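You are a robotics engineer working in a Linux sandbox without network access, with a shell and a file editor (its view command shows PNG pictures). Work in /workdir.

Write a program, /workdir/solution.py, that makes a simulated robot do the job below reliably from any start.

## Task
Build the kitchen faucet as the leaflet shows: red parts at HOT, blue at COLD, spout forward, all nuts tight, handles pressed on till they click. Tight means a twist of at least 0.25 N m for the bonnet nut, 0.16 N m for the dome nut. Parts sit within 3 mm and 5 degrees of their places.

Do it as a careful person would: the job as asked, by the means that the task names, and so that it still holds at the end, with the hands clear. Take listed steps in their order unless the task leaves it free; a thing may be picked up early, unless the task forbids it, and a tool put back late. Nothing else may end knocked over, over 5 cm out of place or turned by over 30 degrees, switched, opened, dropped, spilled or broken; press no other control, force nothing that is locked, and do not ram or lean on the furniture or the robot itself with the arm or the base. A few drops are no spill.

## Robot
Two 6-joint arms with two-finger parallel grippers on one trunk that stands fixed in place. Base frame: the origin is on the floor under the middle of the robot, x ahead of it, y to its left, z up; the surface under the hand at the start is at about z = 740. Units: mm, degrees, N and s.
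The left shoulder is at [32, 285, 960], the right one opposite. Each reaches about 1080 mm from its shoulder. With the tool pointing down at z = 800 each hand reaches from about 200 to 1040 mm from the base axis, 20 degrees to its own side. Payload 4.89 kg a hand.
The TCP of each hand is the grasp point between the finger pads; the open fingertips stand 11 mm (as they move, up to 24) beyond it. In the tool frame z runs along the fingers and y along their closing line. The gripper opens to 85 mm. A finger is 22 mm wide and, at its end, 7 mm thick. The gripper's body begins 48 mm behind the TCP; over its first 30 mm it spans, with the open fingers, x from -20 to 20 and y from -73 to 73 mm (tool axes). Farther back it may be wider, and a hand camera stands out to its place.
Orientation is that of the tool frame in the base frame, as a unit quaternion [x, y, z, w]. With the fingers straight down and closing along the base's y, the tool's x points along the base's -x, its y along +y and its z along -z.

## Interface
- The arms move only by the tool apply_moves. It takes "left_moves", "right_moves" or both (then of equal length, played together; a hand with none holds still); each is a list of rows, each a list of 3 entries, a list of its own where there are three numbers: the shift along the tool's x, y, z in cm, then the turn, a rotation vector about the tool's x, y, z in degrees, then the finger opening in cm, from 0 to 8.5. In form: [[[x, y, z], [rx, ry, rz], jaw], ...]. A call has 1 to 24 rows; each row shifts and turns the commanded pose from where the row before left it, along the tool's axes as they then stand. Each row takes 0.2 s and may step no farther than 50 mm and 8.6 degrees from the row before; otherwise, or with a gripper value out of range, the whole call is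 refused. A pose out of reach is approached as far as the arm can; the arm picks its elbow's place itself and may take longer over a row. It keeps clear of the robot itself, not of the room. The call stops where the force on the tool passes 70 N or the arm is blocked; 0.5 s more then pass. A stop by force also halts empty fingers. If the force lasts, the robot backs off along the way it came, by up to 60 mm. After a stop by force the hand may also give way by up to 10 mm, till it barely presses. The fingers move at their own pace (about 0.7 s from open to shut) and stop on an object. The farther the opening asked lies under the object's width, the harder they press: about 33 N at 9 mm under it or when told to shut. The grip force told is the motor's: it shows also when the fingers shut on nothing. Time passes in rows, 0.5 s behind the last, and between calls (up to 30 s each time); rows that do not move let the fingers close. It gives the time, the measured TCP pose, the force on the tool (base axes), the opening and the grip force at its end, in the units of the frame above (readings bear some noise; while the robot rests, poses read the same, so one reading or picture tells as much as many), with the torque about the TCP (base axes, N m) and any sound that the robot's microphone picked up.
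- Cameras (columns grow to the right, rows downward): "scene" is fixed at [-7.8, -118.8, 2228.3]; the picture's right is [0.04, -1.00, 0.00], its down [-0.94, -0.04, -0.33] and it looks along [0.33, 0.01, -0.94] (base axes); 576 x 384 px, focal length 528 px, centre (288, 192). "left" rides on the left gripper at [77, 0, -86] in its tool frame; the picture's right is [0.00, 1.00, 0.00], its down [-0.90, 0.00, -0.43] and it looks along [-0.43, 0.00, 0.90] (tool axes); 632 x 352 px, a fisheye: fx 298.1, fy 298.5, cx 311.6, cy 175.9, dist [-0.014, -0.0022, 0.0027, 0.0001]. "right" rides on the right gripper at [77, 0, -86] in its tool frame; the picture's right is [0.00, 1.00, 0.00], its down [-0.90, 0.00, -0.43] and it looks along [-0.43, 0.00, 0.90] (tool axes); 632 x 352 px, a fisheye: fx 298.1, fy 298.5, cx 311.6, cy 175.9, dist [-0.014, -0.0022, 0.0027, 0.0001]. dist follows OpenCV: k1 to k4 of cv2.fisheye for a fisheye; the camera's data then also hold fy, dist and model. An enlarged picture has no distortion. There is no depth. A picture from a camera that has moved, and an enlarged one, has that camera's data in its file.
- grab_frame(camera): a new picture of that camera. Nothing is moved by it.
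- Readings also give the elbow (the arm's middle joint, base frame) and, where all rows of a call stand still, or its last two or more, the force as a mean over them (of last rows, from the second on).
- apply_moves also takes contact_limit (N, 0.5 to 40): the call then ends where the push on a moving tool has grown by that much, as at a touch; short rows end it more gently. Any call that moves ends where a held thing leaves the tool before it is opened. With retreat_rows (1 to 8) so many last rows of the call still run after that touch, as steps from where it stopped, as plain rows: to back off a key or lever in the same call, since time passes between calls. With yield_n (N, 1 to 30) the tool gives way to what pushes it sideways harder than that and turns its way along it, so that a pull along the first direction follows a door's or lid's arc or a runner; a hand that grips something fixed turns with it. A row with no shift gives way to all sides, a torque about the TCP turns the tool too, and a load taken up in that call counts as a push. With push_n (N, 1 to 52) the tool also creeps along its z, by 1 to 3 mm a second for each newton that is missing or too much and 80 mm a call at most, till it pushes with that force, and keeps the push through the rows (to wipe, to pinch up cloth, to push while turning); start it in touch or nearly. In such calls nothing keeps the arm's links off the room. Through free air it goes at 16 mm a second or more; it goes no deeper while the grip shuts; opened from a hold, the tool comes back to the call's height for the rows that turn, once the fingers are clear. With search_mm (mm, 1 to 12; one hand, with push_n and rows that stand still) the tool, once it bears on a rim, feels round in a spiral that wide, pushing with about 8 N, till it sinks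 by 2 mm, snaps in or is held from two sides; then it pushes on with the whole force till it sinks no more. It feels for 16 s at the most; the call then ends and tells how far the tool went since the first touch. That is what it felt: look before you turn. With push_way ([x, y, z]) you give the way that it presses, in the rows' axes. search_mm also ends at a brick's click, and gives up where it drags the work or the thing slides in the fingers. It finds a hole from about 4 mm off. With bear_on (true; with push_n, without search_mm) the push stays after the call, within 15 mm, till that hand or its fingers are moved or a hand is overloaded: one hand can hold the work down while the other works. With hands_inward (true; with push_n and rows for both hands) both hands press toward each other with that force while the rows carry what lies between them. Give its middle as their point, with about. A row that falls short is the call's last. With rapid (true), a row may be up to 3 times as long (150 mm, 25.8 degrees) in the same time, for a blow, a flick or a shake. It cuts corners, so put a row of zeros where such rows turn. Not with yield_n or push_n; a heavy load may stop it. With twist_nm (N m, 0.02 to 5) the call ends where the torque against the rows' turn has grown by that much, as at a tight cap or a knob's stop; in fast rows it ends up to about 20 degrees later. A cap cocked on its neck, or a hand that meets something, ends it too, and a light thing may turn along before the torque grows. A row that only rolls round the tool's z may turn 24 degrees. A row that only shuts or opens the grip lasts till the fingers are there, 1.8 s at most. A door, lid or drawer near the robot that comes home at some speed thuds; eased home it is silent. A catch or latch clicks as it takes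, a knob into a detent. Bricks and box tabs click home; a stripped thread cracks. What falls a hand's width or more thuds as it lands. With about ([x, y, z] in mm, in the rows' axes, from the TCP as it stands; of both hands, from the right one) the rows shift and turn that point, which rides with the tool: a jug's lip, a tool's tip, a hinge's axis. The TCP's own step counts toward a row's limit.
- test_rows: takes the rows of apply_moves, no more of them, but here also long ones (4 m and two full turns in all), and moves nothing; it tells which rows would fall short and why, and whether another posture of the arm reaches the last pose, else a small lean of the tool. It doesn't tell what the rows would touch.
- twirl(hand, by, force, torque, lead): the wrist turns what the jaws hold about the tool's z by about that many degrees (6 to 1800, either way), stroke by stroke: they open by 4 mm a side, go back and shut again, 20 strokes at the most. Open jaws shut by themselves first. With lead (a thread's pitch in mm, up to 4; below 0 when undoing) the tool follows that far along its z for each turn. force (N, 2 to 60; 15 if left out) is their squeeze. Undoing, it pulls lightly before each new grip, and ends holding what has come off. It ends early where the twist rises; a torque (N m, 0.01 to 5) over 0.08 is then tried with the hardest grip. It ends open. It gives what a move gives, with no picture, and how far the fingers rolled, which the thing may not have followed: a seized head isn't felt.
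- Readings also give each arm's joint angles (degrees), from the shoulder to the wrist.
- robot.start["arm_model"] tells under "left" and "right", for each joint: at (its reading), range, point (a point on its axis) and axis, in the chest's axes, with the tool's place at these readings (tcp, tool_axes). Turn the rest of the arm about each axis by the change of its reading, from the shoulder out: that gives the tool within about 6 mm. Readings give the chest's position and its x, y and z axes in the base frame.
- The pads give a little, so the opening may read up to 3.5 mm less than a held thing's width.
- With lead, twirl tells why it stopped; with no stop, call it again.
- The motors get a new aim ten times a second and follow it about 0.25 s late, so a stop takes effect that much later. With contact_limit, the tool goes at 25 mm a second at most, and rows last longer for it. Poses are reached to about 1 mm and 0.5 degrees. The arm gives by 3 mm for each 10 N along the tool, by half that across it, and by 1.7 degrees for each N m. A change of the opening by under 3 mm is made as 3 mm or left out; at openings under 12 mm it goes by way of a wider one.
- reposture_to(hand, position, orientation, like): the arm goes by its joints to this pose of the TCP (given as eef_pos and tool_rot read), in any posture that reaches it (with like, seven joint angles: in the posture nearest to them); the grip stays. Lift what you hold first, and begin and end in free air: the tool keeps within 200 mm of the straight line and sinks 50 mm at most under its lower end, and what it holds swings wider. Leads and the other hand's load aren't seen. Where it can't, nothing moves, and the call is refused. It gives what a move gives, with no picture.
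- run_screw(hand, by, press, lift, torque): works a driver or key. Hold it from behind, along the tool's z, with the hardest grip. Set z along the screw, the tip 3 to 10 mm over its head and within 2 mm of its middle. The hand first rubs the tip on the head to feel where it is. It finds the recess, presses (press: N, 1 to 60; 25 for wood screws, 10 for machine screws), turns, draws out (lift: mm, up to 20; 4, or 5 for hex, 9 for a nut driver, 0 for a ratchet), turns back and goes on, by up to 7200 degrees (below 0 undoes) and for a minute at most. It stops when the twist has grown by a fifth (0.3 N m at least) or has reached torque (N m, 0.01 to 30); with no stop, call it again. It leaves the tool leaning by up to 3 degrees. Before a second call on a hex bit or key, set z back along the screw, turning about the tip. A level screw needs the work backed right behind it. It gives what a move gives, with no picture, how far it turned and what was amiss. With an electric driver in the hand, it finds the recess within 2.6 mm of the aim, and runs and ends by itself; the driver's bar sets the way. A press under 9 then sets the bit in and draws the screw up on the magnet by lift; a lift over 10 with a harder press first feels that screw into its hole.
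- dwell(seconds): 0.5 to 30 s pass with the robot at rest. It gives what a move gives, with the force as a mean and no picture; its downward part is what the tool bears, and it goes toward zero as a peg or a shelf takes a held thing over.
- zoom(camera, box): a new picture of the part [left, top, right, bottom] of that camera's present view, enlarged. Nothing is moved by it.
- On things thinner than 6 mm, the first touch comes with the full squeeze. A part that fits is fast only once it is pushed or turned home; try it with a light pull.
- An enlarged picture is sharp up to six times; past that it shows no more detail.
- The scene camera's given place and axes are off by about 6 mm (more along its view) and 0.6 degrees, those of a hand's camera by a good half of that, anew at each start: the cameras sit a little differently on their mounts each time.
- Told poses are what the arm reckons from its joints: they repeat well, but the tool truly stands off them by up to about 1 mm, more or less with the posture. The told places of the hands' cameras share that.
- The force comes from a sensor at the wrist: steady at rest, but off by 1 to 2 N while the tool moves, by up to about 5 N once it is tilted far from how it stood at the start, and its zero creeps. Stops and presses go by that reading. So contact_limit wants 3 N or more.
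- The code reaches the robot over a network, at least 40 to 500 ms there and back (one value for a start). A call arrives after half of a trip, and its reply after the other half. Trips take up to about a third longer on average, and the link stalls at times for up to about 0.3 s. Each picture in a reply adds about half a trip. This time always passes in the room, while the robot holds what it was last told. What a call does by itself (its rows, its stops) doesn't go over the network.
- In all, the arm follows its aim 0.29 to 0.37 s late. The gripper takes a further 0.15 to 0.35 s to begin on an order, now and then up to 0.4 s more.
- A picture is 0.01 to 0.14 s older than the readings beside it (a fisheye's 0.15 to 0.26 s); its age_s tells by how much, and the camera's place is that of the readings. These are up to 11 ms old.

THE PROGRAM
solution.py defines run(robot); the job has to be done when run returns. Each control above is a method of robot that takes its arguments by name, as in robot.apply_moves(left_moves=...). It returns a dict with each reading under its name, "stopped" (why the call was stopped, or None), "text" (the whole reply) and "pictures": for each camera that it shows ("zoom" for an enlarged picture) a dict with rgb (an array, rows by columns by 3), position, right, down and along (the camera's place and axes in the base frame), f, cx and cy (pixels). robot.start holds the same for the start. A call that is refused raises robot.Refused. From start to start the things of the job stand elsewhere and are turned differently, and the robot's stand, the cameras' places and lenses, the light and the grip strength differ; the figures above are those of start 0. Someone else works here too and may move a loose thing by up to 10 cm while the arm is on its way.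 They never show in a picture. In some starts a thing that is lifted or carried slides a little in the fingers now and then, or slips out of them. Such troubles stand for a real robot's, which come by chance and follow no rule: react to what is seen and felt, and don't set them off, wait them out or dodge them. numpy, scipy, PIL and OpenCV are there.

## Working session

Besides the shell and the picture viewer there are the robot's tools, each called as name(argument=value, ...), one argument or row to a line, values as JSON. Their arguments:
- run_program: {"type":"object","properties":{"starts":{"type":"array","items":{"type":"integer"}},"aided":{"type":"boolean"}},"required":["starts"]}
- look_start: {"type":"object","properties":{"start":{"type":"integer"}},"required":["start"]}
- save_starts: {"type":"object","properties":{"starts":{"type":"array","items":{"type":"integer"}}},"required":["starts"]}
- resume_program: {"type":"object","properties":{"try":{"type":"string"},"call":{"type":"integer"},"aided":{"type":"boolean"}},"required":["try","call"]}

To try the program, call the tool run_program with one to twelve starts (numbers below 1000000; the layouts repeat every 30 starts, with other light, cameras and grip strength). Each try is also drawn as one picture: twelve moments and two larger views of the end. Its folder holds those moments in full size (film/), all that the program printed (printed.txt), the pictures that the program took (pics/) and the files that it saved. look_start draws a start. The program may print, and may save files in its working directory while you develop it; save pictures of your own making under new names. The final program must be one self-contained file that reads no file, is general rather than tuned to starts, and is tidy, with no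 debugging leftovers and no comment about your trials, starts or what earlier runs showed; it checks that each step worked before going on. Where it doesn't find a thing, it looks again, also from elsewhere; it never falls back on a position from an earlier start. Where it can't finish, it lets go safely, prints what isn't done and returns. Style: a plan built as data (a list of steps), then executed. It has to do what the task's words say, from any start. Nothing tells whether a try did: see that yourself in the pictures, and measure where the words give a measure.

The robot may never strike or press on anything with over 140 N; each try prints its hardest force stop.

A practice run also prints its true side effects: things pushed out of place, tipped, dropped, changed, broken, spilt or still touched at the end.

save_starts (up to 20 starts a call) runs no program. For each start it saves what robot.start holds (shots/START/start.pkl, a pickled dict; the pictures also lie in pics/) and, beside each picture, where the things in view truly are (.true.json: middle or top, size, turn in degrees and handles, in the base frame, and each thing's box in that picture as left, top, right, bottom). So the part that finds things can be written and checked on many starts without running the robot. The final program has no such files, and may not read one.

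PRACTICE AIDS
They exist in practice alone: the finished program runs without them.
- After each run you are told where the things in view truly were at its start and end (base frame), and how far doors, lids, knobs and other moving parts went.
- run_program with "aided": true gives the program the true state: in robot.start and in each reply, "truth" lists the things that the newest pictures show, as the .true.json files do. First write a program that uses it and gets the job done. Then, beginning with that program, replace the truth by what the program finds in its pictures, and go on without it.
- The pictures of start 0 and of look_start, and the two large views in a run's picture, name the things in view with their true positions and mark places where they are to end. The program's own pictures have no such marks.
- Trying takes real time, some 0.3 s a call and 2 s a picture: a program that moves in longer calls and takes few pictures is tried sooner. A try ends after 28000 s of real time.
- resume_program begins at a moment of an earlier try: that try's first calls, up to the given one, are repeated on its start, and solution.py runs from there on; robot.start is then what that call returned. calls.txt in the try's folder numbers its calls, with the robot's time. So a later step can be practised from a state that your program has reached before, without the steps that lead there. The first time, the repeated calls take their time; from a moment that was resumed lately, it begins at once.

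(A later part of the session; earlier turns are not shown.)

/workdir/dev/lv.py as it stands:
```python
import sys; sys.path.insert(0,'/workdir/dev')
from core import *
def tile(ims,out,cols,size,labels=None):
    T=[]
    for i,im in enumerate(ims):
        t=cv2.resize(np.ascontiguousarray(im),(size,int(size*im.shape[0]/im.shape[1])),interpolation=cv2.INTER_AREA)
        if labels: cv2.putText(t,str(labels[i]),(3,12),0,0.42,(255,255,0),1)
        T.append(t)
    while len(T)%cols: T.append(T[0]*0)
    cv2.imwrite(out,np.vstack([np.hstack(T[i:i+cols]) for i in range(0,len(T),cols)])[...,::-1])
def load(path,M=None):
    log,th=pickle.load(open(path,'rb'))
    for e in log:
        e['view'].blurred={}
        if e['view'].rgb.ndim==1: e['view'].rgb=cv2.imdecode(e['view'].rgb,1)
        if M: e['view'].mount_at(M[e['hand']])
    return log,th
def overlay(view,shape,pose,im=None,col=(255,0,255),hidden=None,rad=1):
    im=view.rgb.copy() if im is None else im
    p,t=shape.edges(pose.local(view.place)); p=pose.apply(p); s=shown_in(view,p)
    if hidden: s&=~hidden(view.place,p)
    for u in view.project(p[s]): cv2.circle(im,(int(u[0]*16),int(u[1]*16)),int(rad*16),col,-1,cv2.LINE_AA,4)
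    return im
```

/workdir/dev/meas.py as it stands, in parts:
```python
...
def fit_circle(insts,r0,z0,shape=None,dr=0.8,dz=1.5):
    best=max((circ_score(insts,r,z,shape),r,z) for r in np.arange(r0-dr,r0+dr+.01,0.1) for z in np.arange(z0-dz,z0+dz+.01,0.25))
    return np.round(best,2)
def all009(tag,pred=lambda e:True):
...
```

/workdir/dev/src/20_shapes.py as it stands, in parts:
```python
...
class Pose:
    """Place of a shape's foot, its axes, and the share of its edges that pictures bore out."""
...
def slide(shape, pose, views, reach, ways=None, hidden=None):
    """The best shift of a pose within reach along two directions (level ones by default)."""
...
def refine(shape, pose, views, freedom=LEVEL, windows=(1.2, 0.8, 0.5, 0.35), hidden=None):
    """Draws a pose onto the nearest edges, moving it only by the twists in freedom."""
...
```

```bash
cd /workdir; cat runs/013_start0/printed.txt | cut -c1-600
```

```text
arrive     read [0.38 0.71 0.3 ] cam [0.25 1.28 0.35] true [-0.16  1.7 ] rot [-0.11  0.    0.  ] [-0.05 -0.11  0.04]
[0.3, 0, 0] read [0.28 0.71 0.3 ] cam [0.15 1.39 0.35] true [-0.17  1.71] rot [-0.11  0.    0.  ] [-0.05 -0.11  0.04]
[0.3, 0, 0] read [1.08 0.81 0.  ] cam [0.96 1.57 0.36] true [0.81 1.72] rot [-0.11  0.    0.  ] [-0.05 -0.12  0.03]
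[0.3, 0, 0] read [1.08 0.81 0.  ] cam [0.96 1.57 0.36] true [0.81 1.71] rot [-0.11  0.    0.  ] [-0.05 -0.12  0.03]
[-0.3, 0, 0] read [1.08 0.81 0.  ] cam [0.96 1.57 0.36] true [0.82 1.72] rot [-0.11  0.    0.  ] [-0.05 -0.12  0.03]
[-0.3, 0, 0] read [1.08 0.81 0.  ] cam [0.96 1.57 0.36] true [0.81 1.72] rot [-0.11  0.    0.  ] [-0.05 -0.12  0.03]
[-0.3, 0, 0] read [0.08 0.71 0.6 ] cam [0.15 1.45 0.45] true [-0.21  1.69] rot [-0.11  0.    0.  ] [-0.07 -0.11  0.04]
[0, 0.3, 0] read [0.08 0.81 0.5 ] cam [0.15 1.45 0.45] true [-0.21  1.69] rot [-0.11  0.    0.  ] [-0.07 -0.11  0.04]
[0, 0.3, 0] read [0.08 0.81 0.5 ] cam [0.15 1.45 0.45] true [-0.2   1.68] rot [-0.11  0.    0.  ] [-0.07 -0.11  0.04]
[0, -0.3, 0] read [0.08 0.81 0.6 ] cam [0.15 1.46 0.45] true [-0.21  1.69] rot [-0.11  0.    0.  ] [-0.07 -0.11  0.04]
[0, -0.3, 0] read [0.08 0.81 0.5 ] cam [0.15 1.46 0.45] true [-0.2   1.68] rot [-0.11  0.    0.  ] [-0.07 -0.11  0.04]
[0, 0, 0]  read [0.08 0.81 0.6 ] cam [0.15 1.45 0.45] true [-0.22  1.68] rot [-0.11  0.    0.  ] [-0.07 -0.11  0.04]
z885 2     read [-0.02  0.71  0.  ] cam [-0.24  1.37  0.06] true [-0.43  1.65] rot [-0.11  0.    0.  ] [-0.06 -0.12  0.05]
z870 2     read [0.08 0.41 0.4 ] cam [-0.06  1.06  0.54] true [-0.11  1.33] rot [-0.11  0.    0.  ] [-0.06 -0.11  0.03]
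z855 2     read [-0.22  0.31  0.3 ] cam [0.04 0.97 0.14] true [-0.08  1.28] rot [-0.11  0.    0.  ] [-0.06 -0.11  0.04]
z900 0     read [-0.02  0.21  0.4 ] cam [0.06 1.   0.46] true [-0.31  1.13] rot [-0.11  0.    0.  ] [-0.05 -0.12  0.04]
z855 1     read [-0.12  0.21  0.2 ] cam [-0.07  0.88  0.34] true [-0.1   0.98] rot [-0.11  0.    0.  ] [-0.05 -0.1   0.03]
z900 0     read [-0.12  0.71  0.3 ] cam [-0.33  1.35  0.47] true [-0.58  1.69] rot [-0.11  0.    0.  ] [-0.06 -0.13  0.03]
z885 2     read [0.28 0.71 0.1 ] cam [0.23 1.46 0.13] true [0.06 1.7 ] rot [-0.11  0.    0.  ] [-0.06 -0.1   0.03]
z870 2     read [0.48 0.51 0.5 ] cam [0.64 1.15 0.64] true [0.23 1.47] rot [-0.11  0.    0.  ] [-0.07 -0.11  0.04]
z855 2     read [0.28 0.71 0.1 ] cam [ 0.03  1.08 -0.06] true [0.26 1.37] rot [-0.11  0.    0.  ] [-0.06 -0.1   0.04]
z900 0     read [0.38 0.31 0.3 ] cam [0.04 1.2  0.24] true [-0.1   1.32] rot [-0.11  0.    0.  ] [-0.05 -0.11  0.05]
z855 1     read [-0.02  0.21  0.3 ] cam [0.05 1.08 0.55] true [-0.23  1.17] rot [-0.11  0.    0.  ] [-0.05 -0.11  0.04]
z900 0     read [0.08 0.21 0.1 ] cam [0.26 0.7  0.16] true [-0.28  1.07] rot [-0.11  0.    0.  ] [-0.05 -0.12  0.04]
60 [31.0, 17.7, 0.0, 98.4, 116.1, 90.0, -29.3] [200.0, -140.0]
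120 [31.0, 17.7, 0.0, 98.3, 115.9, 90.0, -88.9] [260.0, -80.0]
170 [30.9, 17.6, 0.0, 98.4, 116.1, 89.8, -139.2] [310.0, -30.0]
{'stopped': None, 'text': 'right hand would fall short: row 2, 3, 4, 5, 6 (row 2: joint 6 at its end (1 is at the shoulder); short by 1.0 mm and 4.0 degrees; another posture of the arm reaches the last pose)', 'right hand would fall short': 'row 2, 3, 4, 5, 6 (row 2: joint 6 at its end (1 is at the shoulder); short by 1.0 mm and 4.0 degrees; another posture of the arm reaches the last pose)', 'truth': [{'name': 'faucet body', 'centre': [550.0, -6.0, 789.0], 'size': [320.0, 150.0, 98.0], 'yaw': -92.0, 'tilt': 0, 'foot_top_z': [740.0, 838.0]}, {'name': 'seat washer', 'centre': [649.0, 276.0, 743
{'stopped': None, 'text': "right hand would fall short: row 2 (row 2: the arm would meet the robot's body; short by 637.0 mm and 120.0 degrees; no clear posture reaches the last pose from here; it does with the tool turned by [15.0, 0.0, 0.0] degrees about the base axes)", 'right hand would fall short': "row 2 (row 2: the arm would meet the robot's body; short by 637.0 mm and 120.0 degrees; no clear posture reaches the last pose from here; it does with the tool turned by [15.0, 0.0, 0.0] degrees about the base axes)", 'truth': [{'name': 'faucet body', 'centre': [550.0, -6.0, 789.0], 'size': [3
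```

```bash
cd /workdir; python3 - <<'E'
import pickle,numpy as np
np.set_printoptions(precision=1,suppress=True)
s=pickle.load(open('shots/0/start.pkl','rb'))
m=s['arm_model']['right']
for k,v in m.items(): print(k,np.array(v) if k!='tool_axes' else v)
E
cat > /tmp/a.py <<'E'
import sys; sys.path.insert(0,'/workdir/dev')
from meas import *
log,(th,M,S)=load('runs/010_start0/log.pkl')
vs=[e['view'] for e in log if e['tag']=='part'][:2]
insts=[(refine(WASHER,slide(WASHER,Pose(np.array(X)),[v],3),[v]),[v]) for v,X in zip(vs,([649,276,740.],[422,-232,740.]))]
for e in all009('part',lambda e:e['thing']['name']=='seat washer' and e['thing']['centre'][2]==743):
    v=e['view']; insts.append((refine(WASHER,slide(WASHER,Pose(at(e['thing']['centre'],740)),[v],3),[v]),[v]))
for c in WASHER.circles: print(c,fit_circle(insts,*c,WASHER,dr=0.6,dz=1))
log,_=load('runs/010_start0/log.pkl'); 
ims=[]
for e in [e for e in log if e['tag']=='held'][:2]:
    v=e['view']; p=Pose(v.tool_place+[0,0,-27.4]); p=refine(WASHER,slide(WASHER,p,[v],2),[v]); ims.append(cv2.resize(overlay(v,WASHER,p,(255*(v.rgb/255)**.5).astype(np.uint8),rad=.6)[170:430,186:446],None,fx=3,fy=3)); print(p.place-v.tool_place,p.match)
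cv2.imwrite('/tmp/v/a.png',np.hstack(ims)[...,::-1])
E
python3 /tmp/a.py
```

```text
at [  1.4  -0.1   0.  108.4 108.3  90.    1.5]
range [[-170.  170.]
 [ -95.  112.]
 [   0.    0.]
 [   2.  164.]
 [ -66.  273.]
 [-170.  170.]
 [-175.  175.]]
point [[  60.  -420.     0. ]
 [  56.7 -282.     0. ]
 [  56.7 -282.     0. ]
 [  59.  -413.   425. ]
 [ 431.2 -404.1  302.1]
 [ 428.1 -277.1  302.1]
 [ 528.2 -274.8  202.2]]
axis [[ 0.  0.  1.]
 [-0.  1.  0.]
 [ 0.  0.  0.]
 [-0.  1.  0.]
 [ 0. -1.  0.]
 [-1. -0. -0.]
 [ 0. -0. -1.]]
slides [False False False False False False False]
tcp [ 528.3 -274.9   60.2]
tool_axes [[-1.0, 0.002, -0.0011], [0.002, 1.0, -0.0008], [0.0011, -0.0008, -1.0]]
(4, 0) [ 0.79  4.   -0.25]
(10, 0) [ 0.92  9.6  -0.75]
(10, 6) [0.8  9.9  5.75]
(4, 6) [0.79 3.9  5.75]
[  0.16   0.62 -27.4 ] 0.7894736842105263
[ -0.36   0.08 -27.4 ] 0.7027027027027027
```

View /tmp/v/a.png

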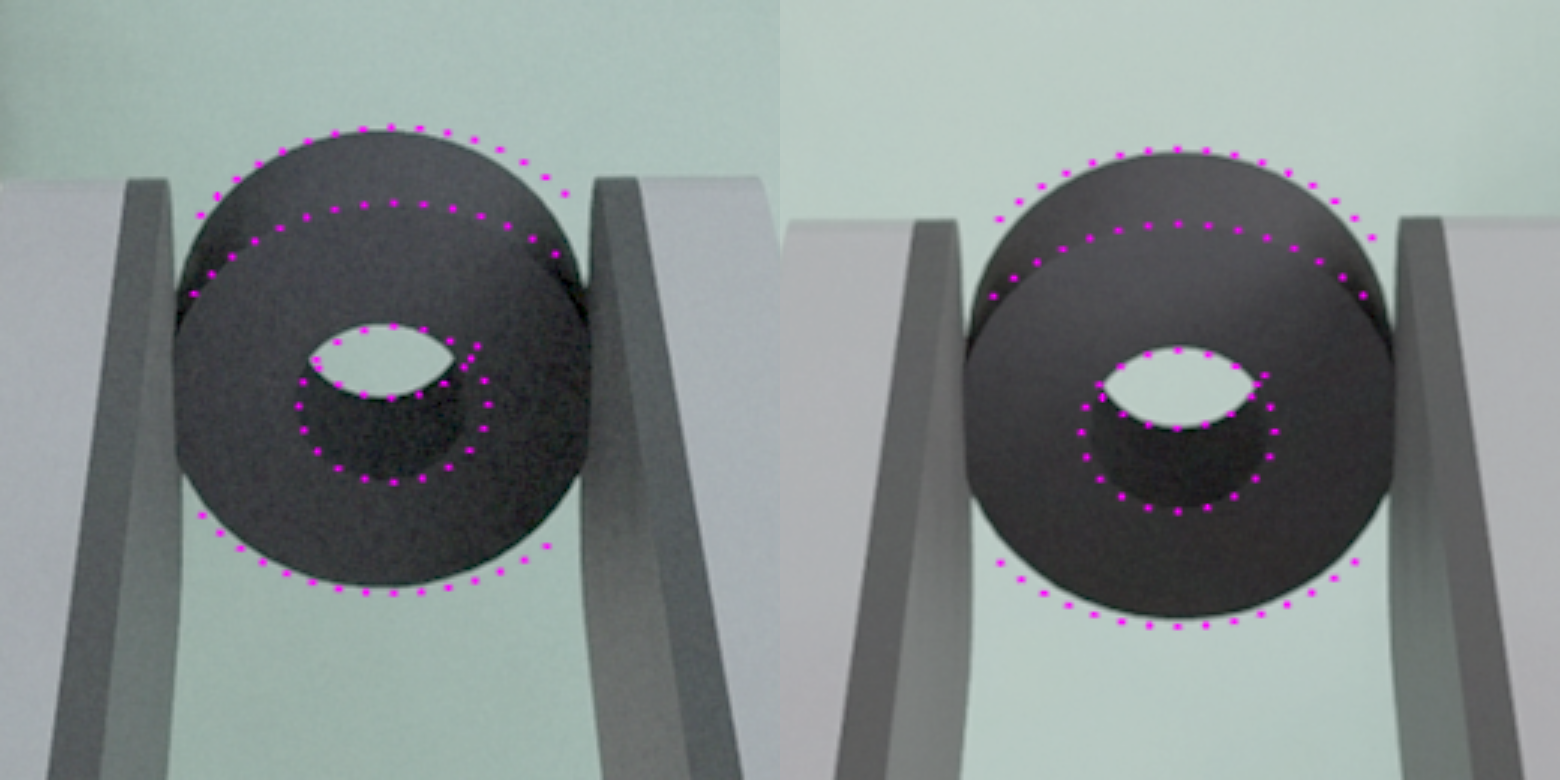

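```bash
cd /workdir && ls && ls dev dev/src runs && cat dev/src/00_head.py dev/src/10_hand.py
```

```text
dev
obs.pkl
pics
runs
shots
solution.py
start0
t1.py
t2.py
t3.py
t4.py
tools_show.py
dev:
__pycache__
core.py
lib0.py
lv.py
meas.py
mount0.pkl
sheet.py
src

dev/src:
00_head.py
10_hand.py
20_shapes.py
25_parts.py
30_calib.py

runs:
002_start0
003_start0
004_start0
005_start0
006_start0
007_start0
008_start0
009_start11
009_start3
009_start5
009_start6
009_start7
009_start9
010_start0
011_start0
012_start0
013_start0
"""Builds the kitchen faucet as its leaflet shows.

Lengths are in mm, angles in degrees, forces in N; places are in the base frame.
"""
import itertools
from dataclasses import dataclass, field

import cv2
import numpy as np
from scipy import ndimage
from scipy.optimize import least_squares
from scipy.spatial.transform import Rotation

TABLE = 740.0
UP = np.array([0.0, 0.0, 1.0])
DOWNWARD = np.diag([-1.0, 1.0, -1.0])


class Setback(Exception):
    """Something did not work out; the step may be tried again."""


# ---------------------------------------------------------------- geometry

def turn(vector):
    """Rotation matrix of a rotation vector."""
    return Rotation.from_rotvec(np.asarray(vector, float), degrees=True).as_matrix()


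def turn_of(matrix):
    return Rotation.from_matrix(matrix).as_rotvec(degrees=True)


def unit(vector):
    vector = np.asarray(vector, float)
    return vector / np.maximum(np.linalg.norm(vector, axis=-1, keepdims=True), 1e-9)


def wrap(angle):
    return (angle + 180.0) % 360.0 - 180.0


def heading(vector):
    return np.degrees(np.arctan2(vector[1], vector[0]))


def angle_between(a, b):
    return np.degrees(np.arccos(np.clip(unit(a) @ unit(b), -1.0, 1.0)))


def swing(a, b):
    """The least rotation that takes direction a to direction b."""
    axis = np.cross(a, b)
    if np.linalg.norm(axis) < 1e-6:
        axis = np.cross(a, [0.6, 0.48, 0.64])
    return turn(unit(axis) * angle_between(a, b))


def at(place, z):
    return np.array([place[0], place[1], z], float)


def gap(a, b):
    """Level distance between two places."""
    return float(np.hypot(a[0] - b[0], a[1] - b[1]))


def tool(yaw=0.0, lean=0.0):
    """Tool axes with the fingers down; a lean swings their tips away from the camera's side."""
    return turn(UP * yaw) @ turn([0.0, -lean, 0.0]) @ DOWNWARD


def yaw_of(axes):
    """How far tool axes are turned about the vertical, whatever their lean."""
    return heading(-(swing(axes[:, 2], -UP) @ axes[:, 0]))


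# ---------------------------------------------------------------- pictures

CAMERA_PLACE = np.array([76.7, 0.0, -86.1])
CAMERA_AXES = turn([0.0, -25.5, 0.0]) @ np.array([[0.0, -1.0, 0.0], [1.0, 0.0, 0.0], [0.0, 0.0, 1.0]])


class View:
    """An enlarged picture of a hand camera, with the hand's pose and opening."""

    def __init__(self, picture, opening, mount):
        self.rgb = np.asarray(picture["rgb"])
        self.focal = picture["f"]
        self.middle = np.array([picture["cx"], picture["cy"]]) - 0.5
        u, _, v = np.linalg.svd(np.array([picture[key] for key in ("right", "down", "along")]).T)
        self.tool_axes = u @ v @ CAMERA_AXES.T
        self.tool_place = np.array(picture["position"]) - self.tool_axes @ CAMERA_PLACE
        self.opening = opening
        self.blurred = {}
        self.mount_at(mount)

    def smoothed(self, sigma):
        """The picture's square root, which evens out light and shade, blurred by about sigma."""
        level = round(2 * np.log2(sigma))
        if level not in self.blurred:
            self.blurred[level] = cv2.GaussianBlur(np.sqrt(self.rgb + np.float32(10)), (0, 0), 2 ** (level / 2))
        return self.blurred[level]

    def mount_at(self, mount):
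        """Places the camera on the tool, given its shift and turn from the drawing."""
        self.place = self.tool_place + self.tool_axes @ (CAMERA_PLACE + mount[:3])
        self.axes = self.tool_axes @ turn(mount[3:]) @ CAMERA_AXES

    def project(self, points):
        local = (points - self.place) @ self.axes
        return self.middle + self.focal * local[..., :2] / np.maximum(local[..., 2:], 1e-3)

    def on_level(self, pixels, z):
        """Where the rays through the pixels meet the height z."""
        flat = (np.asarray(pixels, float) - self.middle) / self.focal
        rays = np.concatenate([flat, np.ones_like(flat[..., :1])], -1) @ self.axes.T
        return self.place + rays * (z - self.place[2]) / rays[..., 2:]


# ---------------------------------------------------------------- hands

def tip_length(opening):
    """How far the fingertips stand beyond the TCP."""
    return float(np.interp(opening, [10, 20, 30, 40, 50, 60, 70, 85],
                           [24.6, 24.4, 23.8, 22.8, 21.2, 19.2, 16.5, 11.1]))


class Hand:
    def __init__(self, robot, name):
        self.robot, self.name = robot, name
        self.side = 1.0 if name == "left" else -1.0
        self.lens = robot.start["pictures"][name]
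        self.base = np.array(robot.start["arm_model"][name]["point"][0])
        self.mount = np.zeros(6)
        self.jaw = 85.0
        self.read(robot.start)

    def read(self, reply):
        self.reply = reply
        self.place = np.array(reply[self.name + "_eef_pos"], float)
        self.axes = Rotation.from_quat(reply[self.name + "_tool_rot"]).as_matrix()
        self.force = np.array(reply[self.name + "_wrist_force"], float)
        self.opening = reply[self.name + "_opening"]
        return reply

    def rows(self, stops, jaw, stride=45.0, swivel=8.0):
        """Rows through stops (place, axes); the wrist never turns through its back."""
        place, axes, rows = self.place, self.axes, []
        for next_place, next_axes in stops:
            yaws = yaw_of(axes), yaw_of(next_axes)
            upright = turn(-UP * yaws[0]) @ axes
            tilt = turn_of(upright.T @ turn(-UP * yaws[1]) @ next_axes)
            sweep = abs(yaws[1] - yaws[0]) + np.linalg.norm(tilt)
            count = int(np.ceil(max(np.linalg.norm(next_place - place) / stride, sweep / swivel, 0.5)))
            shift = (next_place - place) / count
            for share in np.arange(1, count + 1) / count:
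                reached = turn(UP * (yaws[0] + share * (yaws[1] - yaws[0]))) @ upright @ turn(tilt * share)
                rows.append([(shift @ axes / 10).tolist(), turn_of(axes.T @ reached).tolist(), jaw / 10])
                axes = reached
            place = next_place
        return rows

    def play(self, rows, **options):
        for first in range(0, len(rows), 24):
            self.read(self.robot.apply_moves(**{self.name + "_moves": rows[first:first + 24]}, **options))
            if self.reply["stopped"]:
                break
        return self.reply

    def move(self, place, axes=None, stride=45.0, **options):
        axes = self.axes if axes is None else axes
        rows = self.rows([(np.asarray(place, float), axes)], self.jaw, stride)
        return self.play(rows if options else rows + self.still(2), **options)

    def still(self, count):
        return [[[0, 0, 0], [0, 0, 0], self.jaw / 10]] * count

    def hold(self, count=1, **options):
        return self.play(self.still(count), **options)

    def set_jaw(self, opening):
        self.jaw = float(np.clip(opening, 0.0, 85.0))
        return self.hold()

    def look(self, point, radius):
        """An enlarged picture that shows about that radius round a point."""
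        axes = self.axes @ turn(self.mount[3:]) @ CAMERA_AXES
        local = (point - self.place - self.axes @ (CAMERA_PLACE + self.mount[:3])) @ axes
        off_axis = np.arctan2(np.hypot(*local[:2]), local[2])
        middle = np.array([self.lens["cx"], self.lens["cy"]]) + self.lens["f"] * off_axis * unit(local[:2])
        half = max(self.lens["f"] * np.arctan(radius / np.linalg.norm(local)), 52.0)
        size = np.array(self.lens["rgb"].shape[1::-1])
        half = np.minimum(half, size / 2)
        middle = np.clip(middle, half, size - half)
        box = [int(round(edge)) for edge in (*(middle - half), *(middle + half))]
        picture = self.robot.zoom(camera=self.name, box=box)["pictures"]["zoom"]
        return View(picture, self.opening, self.mount)
```

```bash
cd /workdir && cat dev/src/20_shapes.py dev/src/25_parts.py dev/src/30_calib.py
```

```text
# ---------------------------------------------------------------- shapes and their fit to pictures

@dataclass
class Pose:
    """Place of a shape's foot, its axes, and the share of its edges that pictures bore out."""
    place: np.ndarray
    axes: np.ndarray = field(default_factory=lambda: np.eye(3))
    match: float = 0.0

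    @property
    def axis(self):
        return self.axes[:, 2]

    @property
    def tilt(self):
        return angle_between(self.axis, UP)

    def apply(self, points):
        return self.place + np.asarray(points, float) @ self.axes.T

    def local(self, points):
        return (points - self.place) @ self.axes

    def moved(self, twist):
        return Pose(self.place + twist[:3], turn(np.degrees(twist[3:])) @ self.axes, self.match)


class Shape:
    """A turned part.

    outline: its section as (radius, height), from the foot outward and up.
    circles: the sharp edges and colour borders that show in pictures.
    tube: points (x, y, z, radius) along a pipe that is joined to it.
    """
    GRAIN = 0.1

    def __init__(self, outline, circles, tube=(), spacing=2.0):
        self.outline = np.array(outline, float)
        self.circles, self.spacing = circles, spacing
        self.radius, self.height = self.outline.max(0)
        section = np.zeros((int(self.height / self.GRAIN) + 3, int(self.radius / self.GRAIN) + 3), np.uint8)
        cv2.fillPoly(section, [np.round(self.outline / self.GRAIN + [0, 1]).astype(np.int32)], 1)
        self.section = cv2.erode(section, np.ones((5, 5))) > 0
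        self.tube = np.array(tube, float).reshape(-1, 4)

    def contains(self, points):
        rows = np.clip(points[..., 2] / self.GRAIN + 1, 0, self.section.shape[0] - 1).astype(int)
        columns = np.hypot(points[..., 0], points[..., 1]) / self.GRAIN
        inside = self.section[rows, np.minimum(columns, self.section.shape[1] - 1).astype(int)]
        for a, b in zip(self.tube, self.tube[1:]):
            share = np.clip((points - a[:3]) @ (b - a)[:3] / np.sum((b - a)[:3] ** 2), 0, 1)[..., None]
            nearest = a + share * (b - a)
            inside |= np.linalg.norm(points - nearest[..., :3], axis=-1) < nearest[..., 3] - 0.7
        return inside

    def edges(self, eye):
        """Points and tangents of the edges that show from a place, all in the shape's axes."""
        points, tangents = [], []
        for radius, z in self.circles:
            angles = np.linspace(0, 2 * np.pi, max(16, int(2 * np.pi * radius / self.spacing)), endpoint=False)
            cos, sin = np.cos(angles), np.sin(angles)
            points.append(np.stack([radius * cos, radius * sin, np.full_like(cos, z)], -1))
            tangents.append(np.stack([-sin, cos, 0 * cos], -1))
        walls = [(np.array([0, 0, a[1], a[0]]), np.array([0, 0, b[1], b[0]]))
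                 for a, b in zip(self.outline, self.outline[1:]) if b[1] - a[1] > 2.5 and a[0] == b[0]]
        for a, b in walls + list(zip(self.tube, self.tube[1:])):
            along = unit((b - a)[:3])
            count = max(1, int(np.linalg.norm((b - a)[:3]) / self.spacing))
            core = a + (b - a) * ((np.arange(count) + 0.5) / count)[:, None]
            toward = eye - core[0, :3]
            toward -= along * (toward @ along)
            sine = core[:, 3:] / max(np.linalg.norm(toward), 1e-6)
            if sine.max() < 0.9:
                for way in (1, -1):
                    outward = sine * unit(toward) + way * np.sqrt(1 - sine ** 2) * np.cross(along, unit(toward))
                    points.append(core[:, :3] + core[:, 3:] * outward)
                    tangents.append(np.tile(along, (count, 1)))
        points, tangents = np.concatenate(points), np.concatenate(tangents)
        sight = points[:, None] + unit(eye - points)[:, None] * np.geomspace(0.4, 70, 26)[:, None]
        shown = ~self.contains(sight).any(1)
        return points[shown], tangents[shown]


def finger_boxes(opening):
    """The gripper as boxes (low corner, high corner) in the tool's axes."""
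    tip, half = tip_length(opening), opening / 2
    right = [([-11.5, half, tip - 40], [11.5, half + 7.5, tip]),
             ([-11.5, half + 7, tip - 45], [11.5, half + 15.5, tip - 7]),
             ([-19.5, half + 4, -60], [19.5, min(half + 30, 73), tip - 36])]
    left = [([a[0], -b[1], a[2]], [b[0], -a[1], b[2]]) for a, b in right]
    return np.array(right + left + [([-38, -64, -110], [30, 64, -50])])


def shown_in(view, points, margin=1.0):
    """Which points lie in the picture and not behind the gripper."""
    pixels = view.project(points)
    shown = np.all((pixels > 3) & (pixels < np.array(view.rgb.shape[1::-1]) - 4), axis=-1)
    eye = (view.place - view.tool_place) @ view.tool_axes
    rays = (points - view.place) @ view.tool_axes
    rays = np.where(np.abs(rays) < 1e-6, 1e-6, rays)
    for low, high in finger_boxes(view.opening):
        a, b = (low - margin - eye) / rays, (high + margin - eye) / rays
        enter, leave = np.minimum(a, b).max(-1), np.maximum(a, b).min(-1)
        shown &= ~((enter < leave) & (enter < 1) & (leave > 0))
    return shown


def edge_profiles(shape, pose, views, offsets, hidden=None):
    """Edge strength across every shown edge point, and how each point moves with a twist of the pose."""
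    strengths, slopes = [], []
    step = offsets[1] - offsets[0]
    for view in views:
        points, tangents = shape.edges(pose.local(view.place))
        points, tangents = pose.apply(points), tangents @ pose.axes.T
        shown = shown_in(view, points)
        if hidden is not None:
            shown &= ~hidden(view.place, points)
        if not shown.any():
            continue
        points, tangents = points[shown], tangents[shown]
        across = unit(np.cross(tangents, points - view.place))
        pixel = np.linalg.norm(pose.place - view.place) / view.focal
        image = view.smoothed(max(0.9, 0.8 * step / pixel))
        lines = points[:, None] + across[:, None] * offsets[:, None]
        colours = sum(sample(image, view.project(lines + shift * pixel * tangents[:, None]))
                      for shift in (-2.5, 0.0, 2.5)) / 3
        change = np.linalg.norm(np.gradient(colours, axis=1), axis=-1) * max(1.0, pixel / step)
        strengths.append(change / (change + 0.1))
        slopes.append(np.hstack([across, np.cross(points - pose.place, across)]))
    if not strengths:
        return np.zeros((1, len(offsets))), np.zeros((1, 6))
    return np.concatenate(strengths), np.concatenate(slopes)


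def ridges(strengths, width):
    """Keeps what stands out from its neighbourhood, so that smooth shading counts for nothing."""
    return strengths - ndimage.grey_opening(strengths, size=(1, width))


def slide(shape, pose, views, reach, ways=None, hidden=None):
    """The best shift of a pose within reach along two directions (level ones by default)."""
    step = max(0.25, reach / 14)
    offsets = np.arange(-1.5 * reach - 2 * step, 1.5 * reach + 2.1 * step, step)
    strengths, slopes = edge_profiles(shape, pose, views, offsets, hidden)
    strengths = ridges(strengths, 7)
    grid = np.array(list(itertools.product(np.arange(-reach, reach + 1e-6, step), repeat=2)))
    shifts = grid @ (np.eye(3)[:2] if ways is None else ways)
    columns = np.round((slopes[:, :3] @ shifts.T - offsets[0]) / step).astype(int)
    scores = np.take_along_axis(strengths, np.clip(columns, 0, len(offsets) - 1), 1).mean(0)
    return Pose(pose.place + shifts[scores.argmax()], pose.axes, float(scores.max()))


LEVEL = np.eye(6)[:2]
SHIFT = np.eye(6)[:3]
FREE = np.eye(6)


def refine(shape, pose, views, freedom=LEVEL, windows=(1.2, 0.8, 0.5, 0.35), hidden=None):
    """Draws a pose onto the nearest edges, moving it only by the twists in freedom."""
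    damping = np.diag(np.abs(freedom) @ [0.02, 0.02, 0.02, 20, 20, 20])
    pixel = min(np.linalg.norm(pose.place - view.place) / view.focal for view in views)
    for window in windows:
        window = max(window, 1.2 * pixel)
        offsets = np.linspace(-3 * window, 3 * window, 31)
        strengths, slopes = edge_profiles(shape, pose, views, offsets, hidden)
        peaks = (strengths >= ndimage.maximum_filter1d(strengths, 3, axis=1)) * ridges(strengths, 21)
        peaks[:, [0, -1]] = 0
        slopes, twist, rows = slopes @ freedom.T, np.zeros(len(freedom)), np.arange(len(peaks))
        for _ in range(8):
            pulls = peaks * np.exp(-0.5 * ((offsets - (slopes @ twist)[:, None]) / window) ** 2)
            best = pulls.argmax(1)
            before, on, after = (strengths[rows, np.clip(best + k, 0, 30)] for k in (-1, 0, 1))
            fraction = 0.5 * (after - before) / np.maximum(2 * on - before - after, 1e-6)
            targets = offsets[best] + np.clip(fraction, -0.5, 0.5) * (offsets[1] - offsets[0])
            errors = targets - slopes @ twist
            weights = pulls[rows, best] / (1 + (2 * errors / window) ** 2)
            twist = np.linalg.solve(slopes.T * weights @ slopes + damping, slopes.T * weights @ targets)
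        pose = pose.moved(twist @ freedom)
    pose.match = float(np.mean((peaks[rows, best] > 0.2) & (np.abs(errors) < window)))
    return pose


# ---------------------------------------------------------------- the parts

WASHER = Shape([(4, 0), (10, 0), (10, 6), (4, 6)], [(4, 0), (10, 0), (10, 6), (4, 6)], spacing=1.2)
CARTRIDGE = Shape(
    [(0, 0), (8.5, 0), (10, 1.5), (10, 14), (13.5, 14), (13.5, 17), (7, 17), (7, 31), (6, 32), (4, 32), (4, 43.5),
     (2.8, 45), (0, 45)],
    [(10, 1.5), (13.5, 14), (13.5, 17), (7, 17), (7, 31), (6, 32), (2.8, 45)], spacing=1.5)
BONNET = Shape([(17, 0), (19.5, 0), (19.5, 14), (18.5, 15), (8, 15), (8, 12), (15.5, 12), (15.5, 1.5)],
               [(19.5, 0), (19.5, 14), (18.5, 15), (8, 15), (8, 12), (17, 0), (15.5, 1.5)])
COVER = Shape([(23, 0), (24.7, 0), (24.7, 31.5), (20.6, 35.5), (7.8, 35.5), (7.8, 33), (21.5, 33), (21.5, 1.5)],
              [(24.7, 0), (24.7, 31.5), (20.6, 35.5), (7.8, 35.5), (23, 0), (21.5, 1.5)])
HANDLE = Shape([(0, 0), (12, 0), (12, 6), (22.5, 6), (22.5, 22), (18, 26), (0, 26)],
               [(22.5, 6), (22.5, 11), (22.5, 17), (22.5, 22), (18, 26), (12, 26), (12, 0), (12, 6)])
RING = Shape([(11.7, 0), (18, 0), (18, 4), (11.7, 4)], [(11.7, 0), (18, 0), (18, 4), (11.7, 4)])
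DOME = Shape([(12, 0), (18, 0), (18, 16), (14, 20.5), (8, 22.3), (0, 23), (0, 12), (10.5, 12), (10.5, 1.5)],
             [(18, 0), (18, 16), (12, 0), (10.5, 1.5)])
SPOUT = Shape([(11.7, 0), (19, 0), (19, 30), (11.7, 30)], [(11.7, 0), (19, 0), (19, 30), (11.7, 30)],
              tube=[(19, 0, 15, 8), (45, 0, 15, 8), (140, 0, 64.6, 8), (158, 0, 63, 8), (165, 0, 56.5, 8),
                    (165, 0, 44, 8), (165, 0, 43.9, 10.5), (165, 0, 31, 10.5)])
VALVE = Shape([(0, 0), (14.8, 0), (14.8, 22.4), (13.5, 24), (11.8, 24), (10.6, 22.6), (10.6, 4), (0, 4)],
              [(14.8, 22.4), (13.5, 24), (11.8, 24), (10.6, 22.6)], spacing=1.5)
POST = Shape([(0, 0), (11, 0), (11, 36.5), (9.4, 37), (9.4, 46), (8, 48), (0, 48)], [(9.4, 46), (8, 48)], spacing=1.2)


# ---------------------------------------------------------------- camera calibration

BLOCK_TOP = TABLE + 36.0
WORDS = {"HOT": np.float32([1.0, -1.3, 0.3]), "COLD": np.float32([-1.0, 0.0, 1.0])}


def level_grid(middle, half_x, half_y, step, z, yaw=0.0):
    """Points of a level rectangle, rows along its x and columns along its y."""
    x, y = np.meshgrid(np.arange(-half_x, half_x + 1e-6, step), np.arange(-half_y, half_y + 1e-6, step),
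                       indexing="ij")
    return at(middle, z) + np.stack([x, y, np.zeros_like(x)], -1) @ turn(UP * yaw).T


def sample(image, pixels):
    pixels = pixels.astype(np.float32)
    return cv2.remap(image, pixels[..., 0], pixels[..., 1], cv2.INTER_LINEAR, borderMode=cv2.BORDER_REPLICATE)


def letters(view, word, place, yaw):
    """Pixels of the middles of a word's letters in reading order, or None."""
    step = 0.2
    grid = level_grid(place, 22, 52, step, BLOCK_TOP, yaw)
    patch = sample(view.rgb, view.project(grid)).astype(np.float32)
    patch /= np.percentile(patch, 70, axis=(0, 1))
    ink = cv2.GaussianBlur(patch @ WORDS[word], (0, 0), 1.0)
    ink -= np.median(ink)
    inked = (ink > 0.5 * cv2.dilate(ink, np.ones((17, 17)))) & (ink > 0.35 * np.percentile(ink, 97.5))
    count, labels, stats, middles = cv2.connectedComponentsWithStats(inked.astype(np.uint8))
    found = [k for k in range(1, count) if 25 < stats[k, cv2.CC_STAT_AREA] * step ** 2 < 200
             and 10 < stats[k, cv2.CC_STAT_HEIGHT] * step < 25]
    if len(found) != len(word):
        return None
    found.sort(key=lambda k: -middles[k, 0])
    return view.project(np.array([grid[labels == k].mean(0) for k in found]))


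def solve_mount(sightings):
    """The camera's mount that makes all sightings (view, word, pixels) of the letters agree.

    Gives the mount, the letters' places by word, and the misfit.
    """
    def places(view, pixels, mount):
        view.mount_at(mount)
        return view.on_level(pixels, BLOCK_TOP)

    def means(mount):
        return {word: np.mean([places(v, p, mount) for v, w, p in sightings if w == word], 0) for word in WORDS}

    def misfit(mount):
        mean = means(mount)
        errors = [(places(v, p, mount) - mean[w])[:, :2].ravel() for v, w, p in sightings]
        return np.concatenate(errors + [mount * [0.02, 0.02, 0.01, 0.2, 0.2, 0.2]])

    result = least_squares(misfit, np.zeros(6))
    result = least_squares(misfit, result.x, loss="soft_l1", f_scale=0.2)
    return result.x, means(result.x), float(np.sqrt(np.mean(result.fun ** 2)))
```

```bash
cd /workdir && cat dev/core.py dev/lv.py dev/meas.py tools_show.py; cat solution.py
```

```text
import glob as _g
for _f in sorted(_g.glob('/workdir/dev/src/*.py')):
    exec(compile(open(_f).read(), _f, 'exec'))
import pickle
np.set_printoptions(precision=2, suppress=True, linewidth=200)
def truth(r,name):
    return [t for t in r['truth'] if t['name']==name]
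def dump(views,name):
    pickle.dump(views,open(name,'wb'))
class Rec:
    """robot wrapper that remembers the truth it is told"""
    def __init__(s,robot):
        s.r=robot; s.start=robot.start; s.Refused=robot.Refused; s.things={}; s.note(robot.start)
    def note(s,r):
        for t in r.get('truth') or []: s.things[(t['name'],tuple(t['centre']))]=t
        s.last=r
        return r
    def __getattr__(s,k):
        f=getattr(s.r,k)
        return lambda **kw: s.note(f(**kw))
def pack(log):
    for e in log:
        v=e['view']
        if isinstance(v.rgb,np.ndarray) and v.rgb.ndim==3: v.rgb=cv2.imencode('.png',v.rgb)[1].ravel()
        v.blurred={}
    return log
import sys; sys.path.insert(0,'/workdir/dev')
from core import *
def tile(ims,out,cols,size,labels=None):
    T=[]
    for i,im in enumerate(ims):
        t=cv2.resize(np.ascontiguousarray(im),(size,int(size*im.shape[0]/im.shape[1])),interpolation=cv2.INTER_AREA)
        if labels: cv2.putText(t,str(labels[i]),(3,12),0,0.42,(255,255,0),1)
        T.append(t)
    while len(T)%cols: T.append(T[0]*0)
    cv2.imwrite(out,np.vstack([np.hstack(T[i:i+cols]) for i in range(0,len(T),cols)])[...,::-1])
def load(path,M=None):
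    log,th=pickle.load(open(path,'rb'))
    for e in log:
        e['view'].blurred={}
        if e['view'].rgb.ndim==1: e['view'].rgb=cv2.imdecode(e['view'].rgb,1)
        if M: e['view'].mount_at(M[e['hand']])
    return log,th
def overlay(view,shape,pose,im=None,col=(255,0,255),hidden=None,rad=1):
    im=view.rgb.copy() if im is None else im
    p,t=shape.edges(pose.local(view.place)); p=pose.apply(p); s=shown_in(view,p)
    if hidden: s&=~hidden(view.place,p)
    for u in view.project(p[s]): cv2.circle(im,(int(u[0]*16),int(u[1]*16)),int(rad*16),col,-1,cv2.LINE_AA,4)
    return im
import sys; sys.path.insert(0,'/workdir/dev')
from lv import *
def circ_score(insts,r,z,shape=None,n=90):
    tot=[];
    a=np.linspace(0,2*np.pi,n,endpoint=False)
    for pose,views in insts:
        for v in views:
            P=np.stack([r*np.cos(a),r*np.sin(a),np.full(n,z)],-1); T=np.stack([-np.sin(a),np.cos(a),0*a],-1)
            ok=np.ones(n,bool)
            if shape is not None:
                eye=pose.local(v.place)
                sight=P[:,None]+unit(eye-P)[:,None]*np.geomspace(1.2,70,20)[:,None]
                ok=~shape.contains(sight).any(1)
            P=pose.apply(P); T=T@pose.axes.T
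            ok&=shown_in(v,P)
            ac=unit(np.cross(T,P-v.place)); im=v.smoothed(1.0); d=0.12
            c=sample(im,v.project(np.stack([P-ac*d,P+ac*d],1)))
            ch=np.linalg.norm(c[:,0]-c[:,1],axis=-1); tot.append((ch/(ch+0.4))[ok])
    t=np.concatenate(tot)
    return t.mean() if len(t) else 0
def fit_circle(insts,r0,z0,shape=None,dr=0.8,dz=1.5):
    best=max((circ_score(insts,r,z,shape),r,z) for r in np.arange(r0-dr,r0+dr+.01,0.1) for z in np.arange(z0-dz,z0+dz+.01,0.25))
    return np.round(best,2)
def all009(tag,pred=lambda e:True):
    out=[]
    for s in (3,5,6,7,9,11):
        M=pickle.load(open(f'/workdir/runs/009_start{s}/M.pkl','rb'))
        log,th=pickle.load(open(f'/workdir/runs/009_start{s}/log.pkl','rb'))
        for e in log:
            if e['tag']==tag and pred(e):
                v=e['view']; v.blurred={}; v.rgb=cv2.imdecode(v.rgb,1); v.mount_at(M[e['hand']]); e['start']=s; e['things']=th[0]; out.append(e)
    return out
import json, glob, sys
for s in range(20):
    things={}
    for c in ('scene','left','right'):
        d=json.load(open(f'shots/{s}/pics/000_{c}.true.json'))
        for t in d['things']:
            things[(t['name'],tuple(t['centre']))]=t
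    print('START',s)
    out=[]
    for k in sorted(things):
        t=things[k]
        out.append(f"{t['name']}{[int(x) for x in t['centre']]} y{t['yaw']:.0f}"+(f" t{t['tilt']}" if t['tilt'] else '')+(f" sz{t['size']} {t['foot_top_z']}" if t['name'] in('swing spout','spout rest','faucet body') else ''))
    print('  '+'; '.join(out))
import sys, os, re, time
sys.path.insert(0,'/workdir/dev')
from core import *
def run(robot):
    L,R=Hand(robot,'left'),Hand(robot,'right')
    _,(things,M,S)=pickle.load(open('/workdir/runs/010_start0/log.pkl','rb'))
    for H in (L,R): H.mount=M[H.name]
    R.move([430,-430,1080],tool()); H=L; X=S['left',0]
    def meas(what,goal):
        v=H.look(X+[0,0,20],25); p=refine(VALVE,slide(VALVE,Pose(X),[v],3),[v])
        print(what.ljust(10),'read',H.place-goal,'cam',v.tool_place-goal,'true',(v.tool_place-(p.place-X)-goal)[:2],'rot',turn_of(H.axes@tool().T),turn_of(v.tool_axes@tool().T))
        return v
    goal=at(X,900); H.move(goal+[0,0,40],tool()); H.move(goal,tool()); meas('arrive',goal)
    for d in ([.3,0,0],[.3,0,0],[.3,0,0],[-.3,0,0],[-.3,0,0],[-.3,0,0],[0,.3,0],[0,.3,0],[0,-.3,0],[0,-.3,0],[0,0,0]):
        H.play([[(np.array(d)@H.axes/10).tolist(),[0,0,0],8.5]]+H.still(2)); meas(str(d),goal)
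    for k in range(2):
        for z,o in ((885,dict(stride=3,contact_limit=4)),(870,dict(stride=3,contact_limit=4)),(855,dict(stride=3,contact_limit=4)),(900,{}),(855,dict(stride=10)),(900,{})):
            H.play([[[0,0,(goal[2]-z)/10/10],[0,0,0],8.5]]*10+([] if 'contact_limit' in o else H.still(2)),**{k:v for k,v in o.items() if k!='stride'}); goal=at(X,z); meas(f'z{z} {len(o)}',goal)
    L.move(at(L.place,950)); L.move([380,520,1080],tool())
    H=R; H.move([490,-6,950],tool())
    for yaw in (60,120,170):
        H.move(H.place,tool(yaw)); print(yaw,H.reply['right_joint angles'],H.reply['right joints allow a turn about the tool\'s z of'] if 'right joints allow a turn about the tool\'s z of' in H.reply else [k for k in H.reply if 'allow' in k])
    print(robot.test_rows(right_moves=[[[0,0,0],[0,0,-20],8.5]]*6))
    print(robot.test_rows(right_moves=[[[0,0,30],[0,0,0],8.5],[[-90,0,0],[0,0,170],8.5]]))
```

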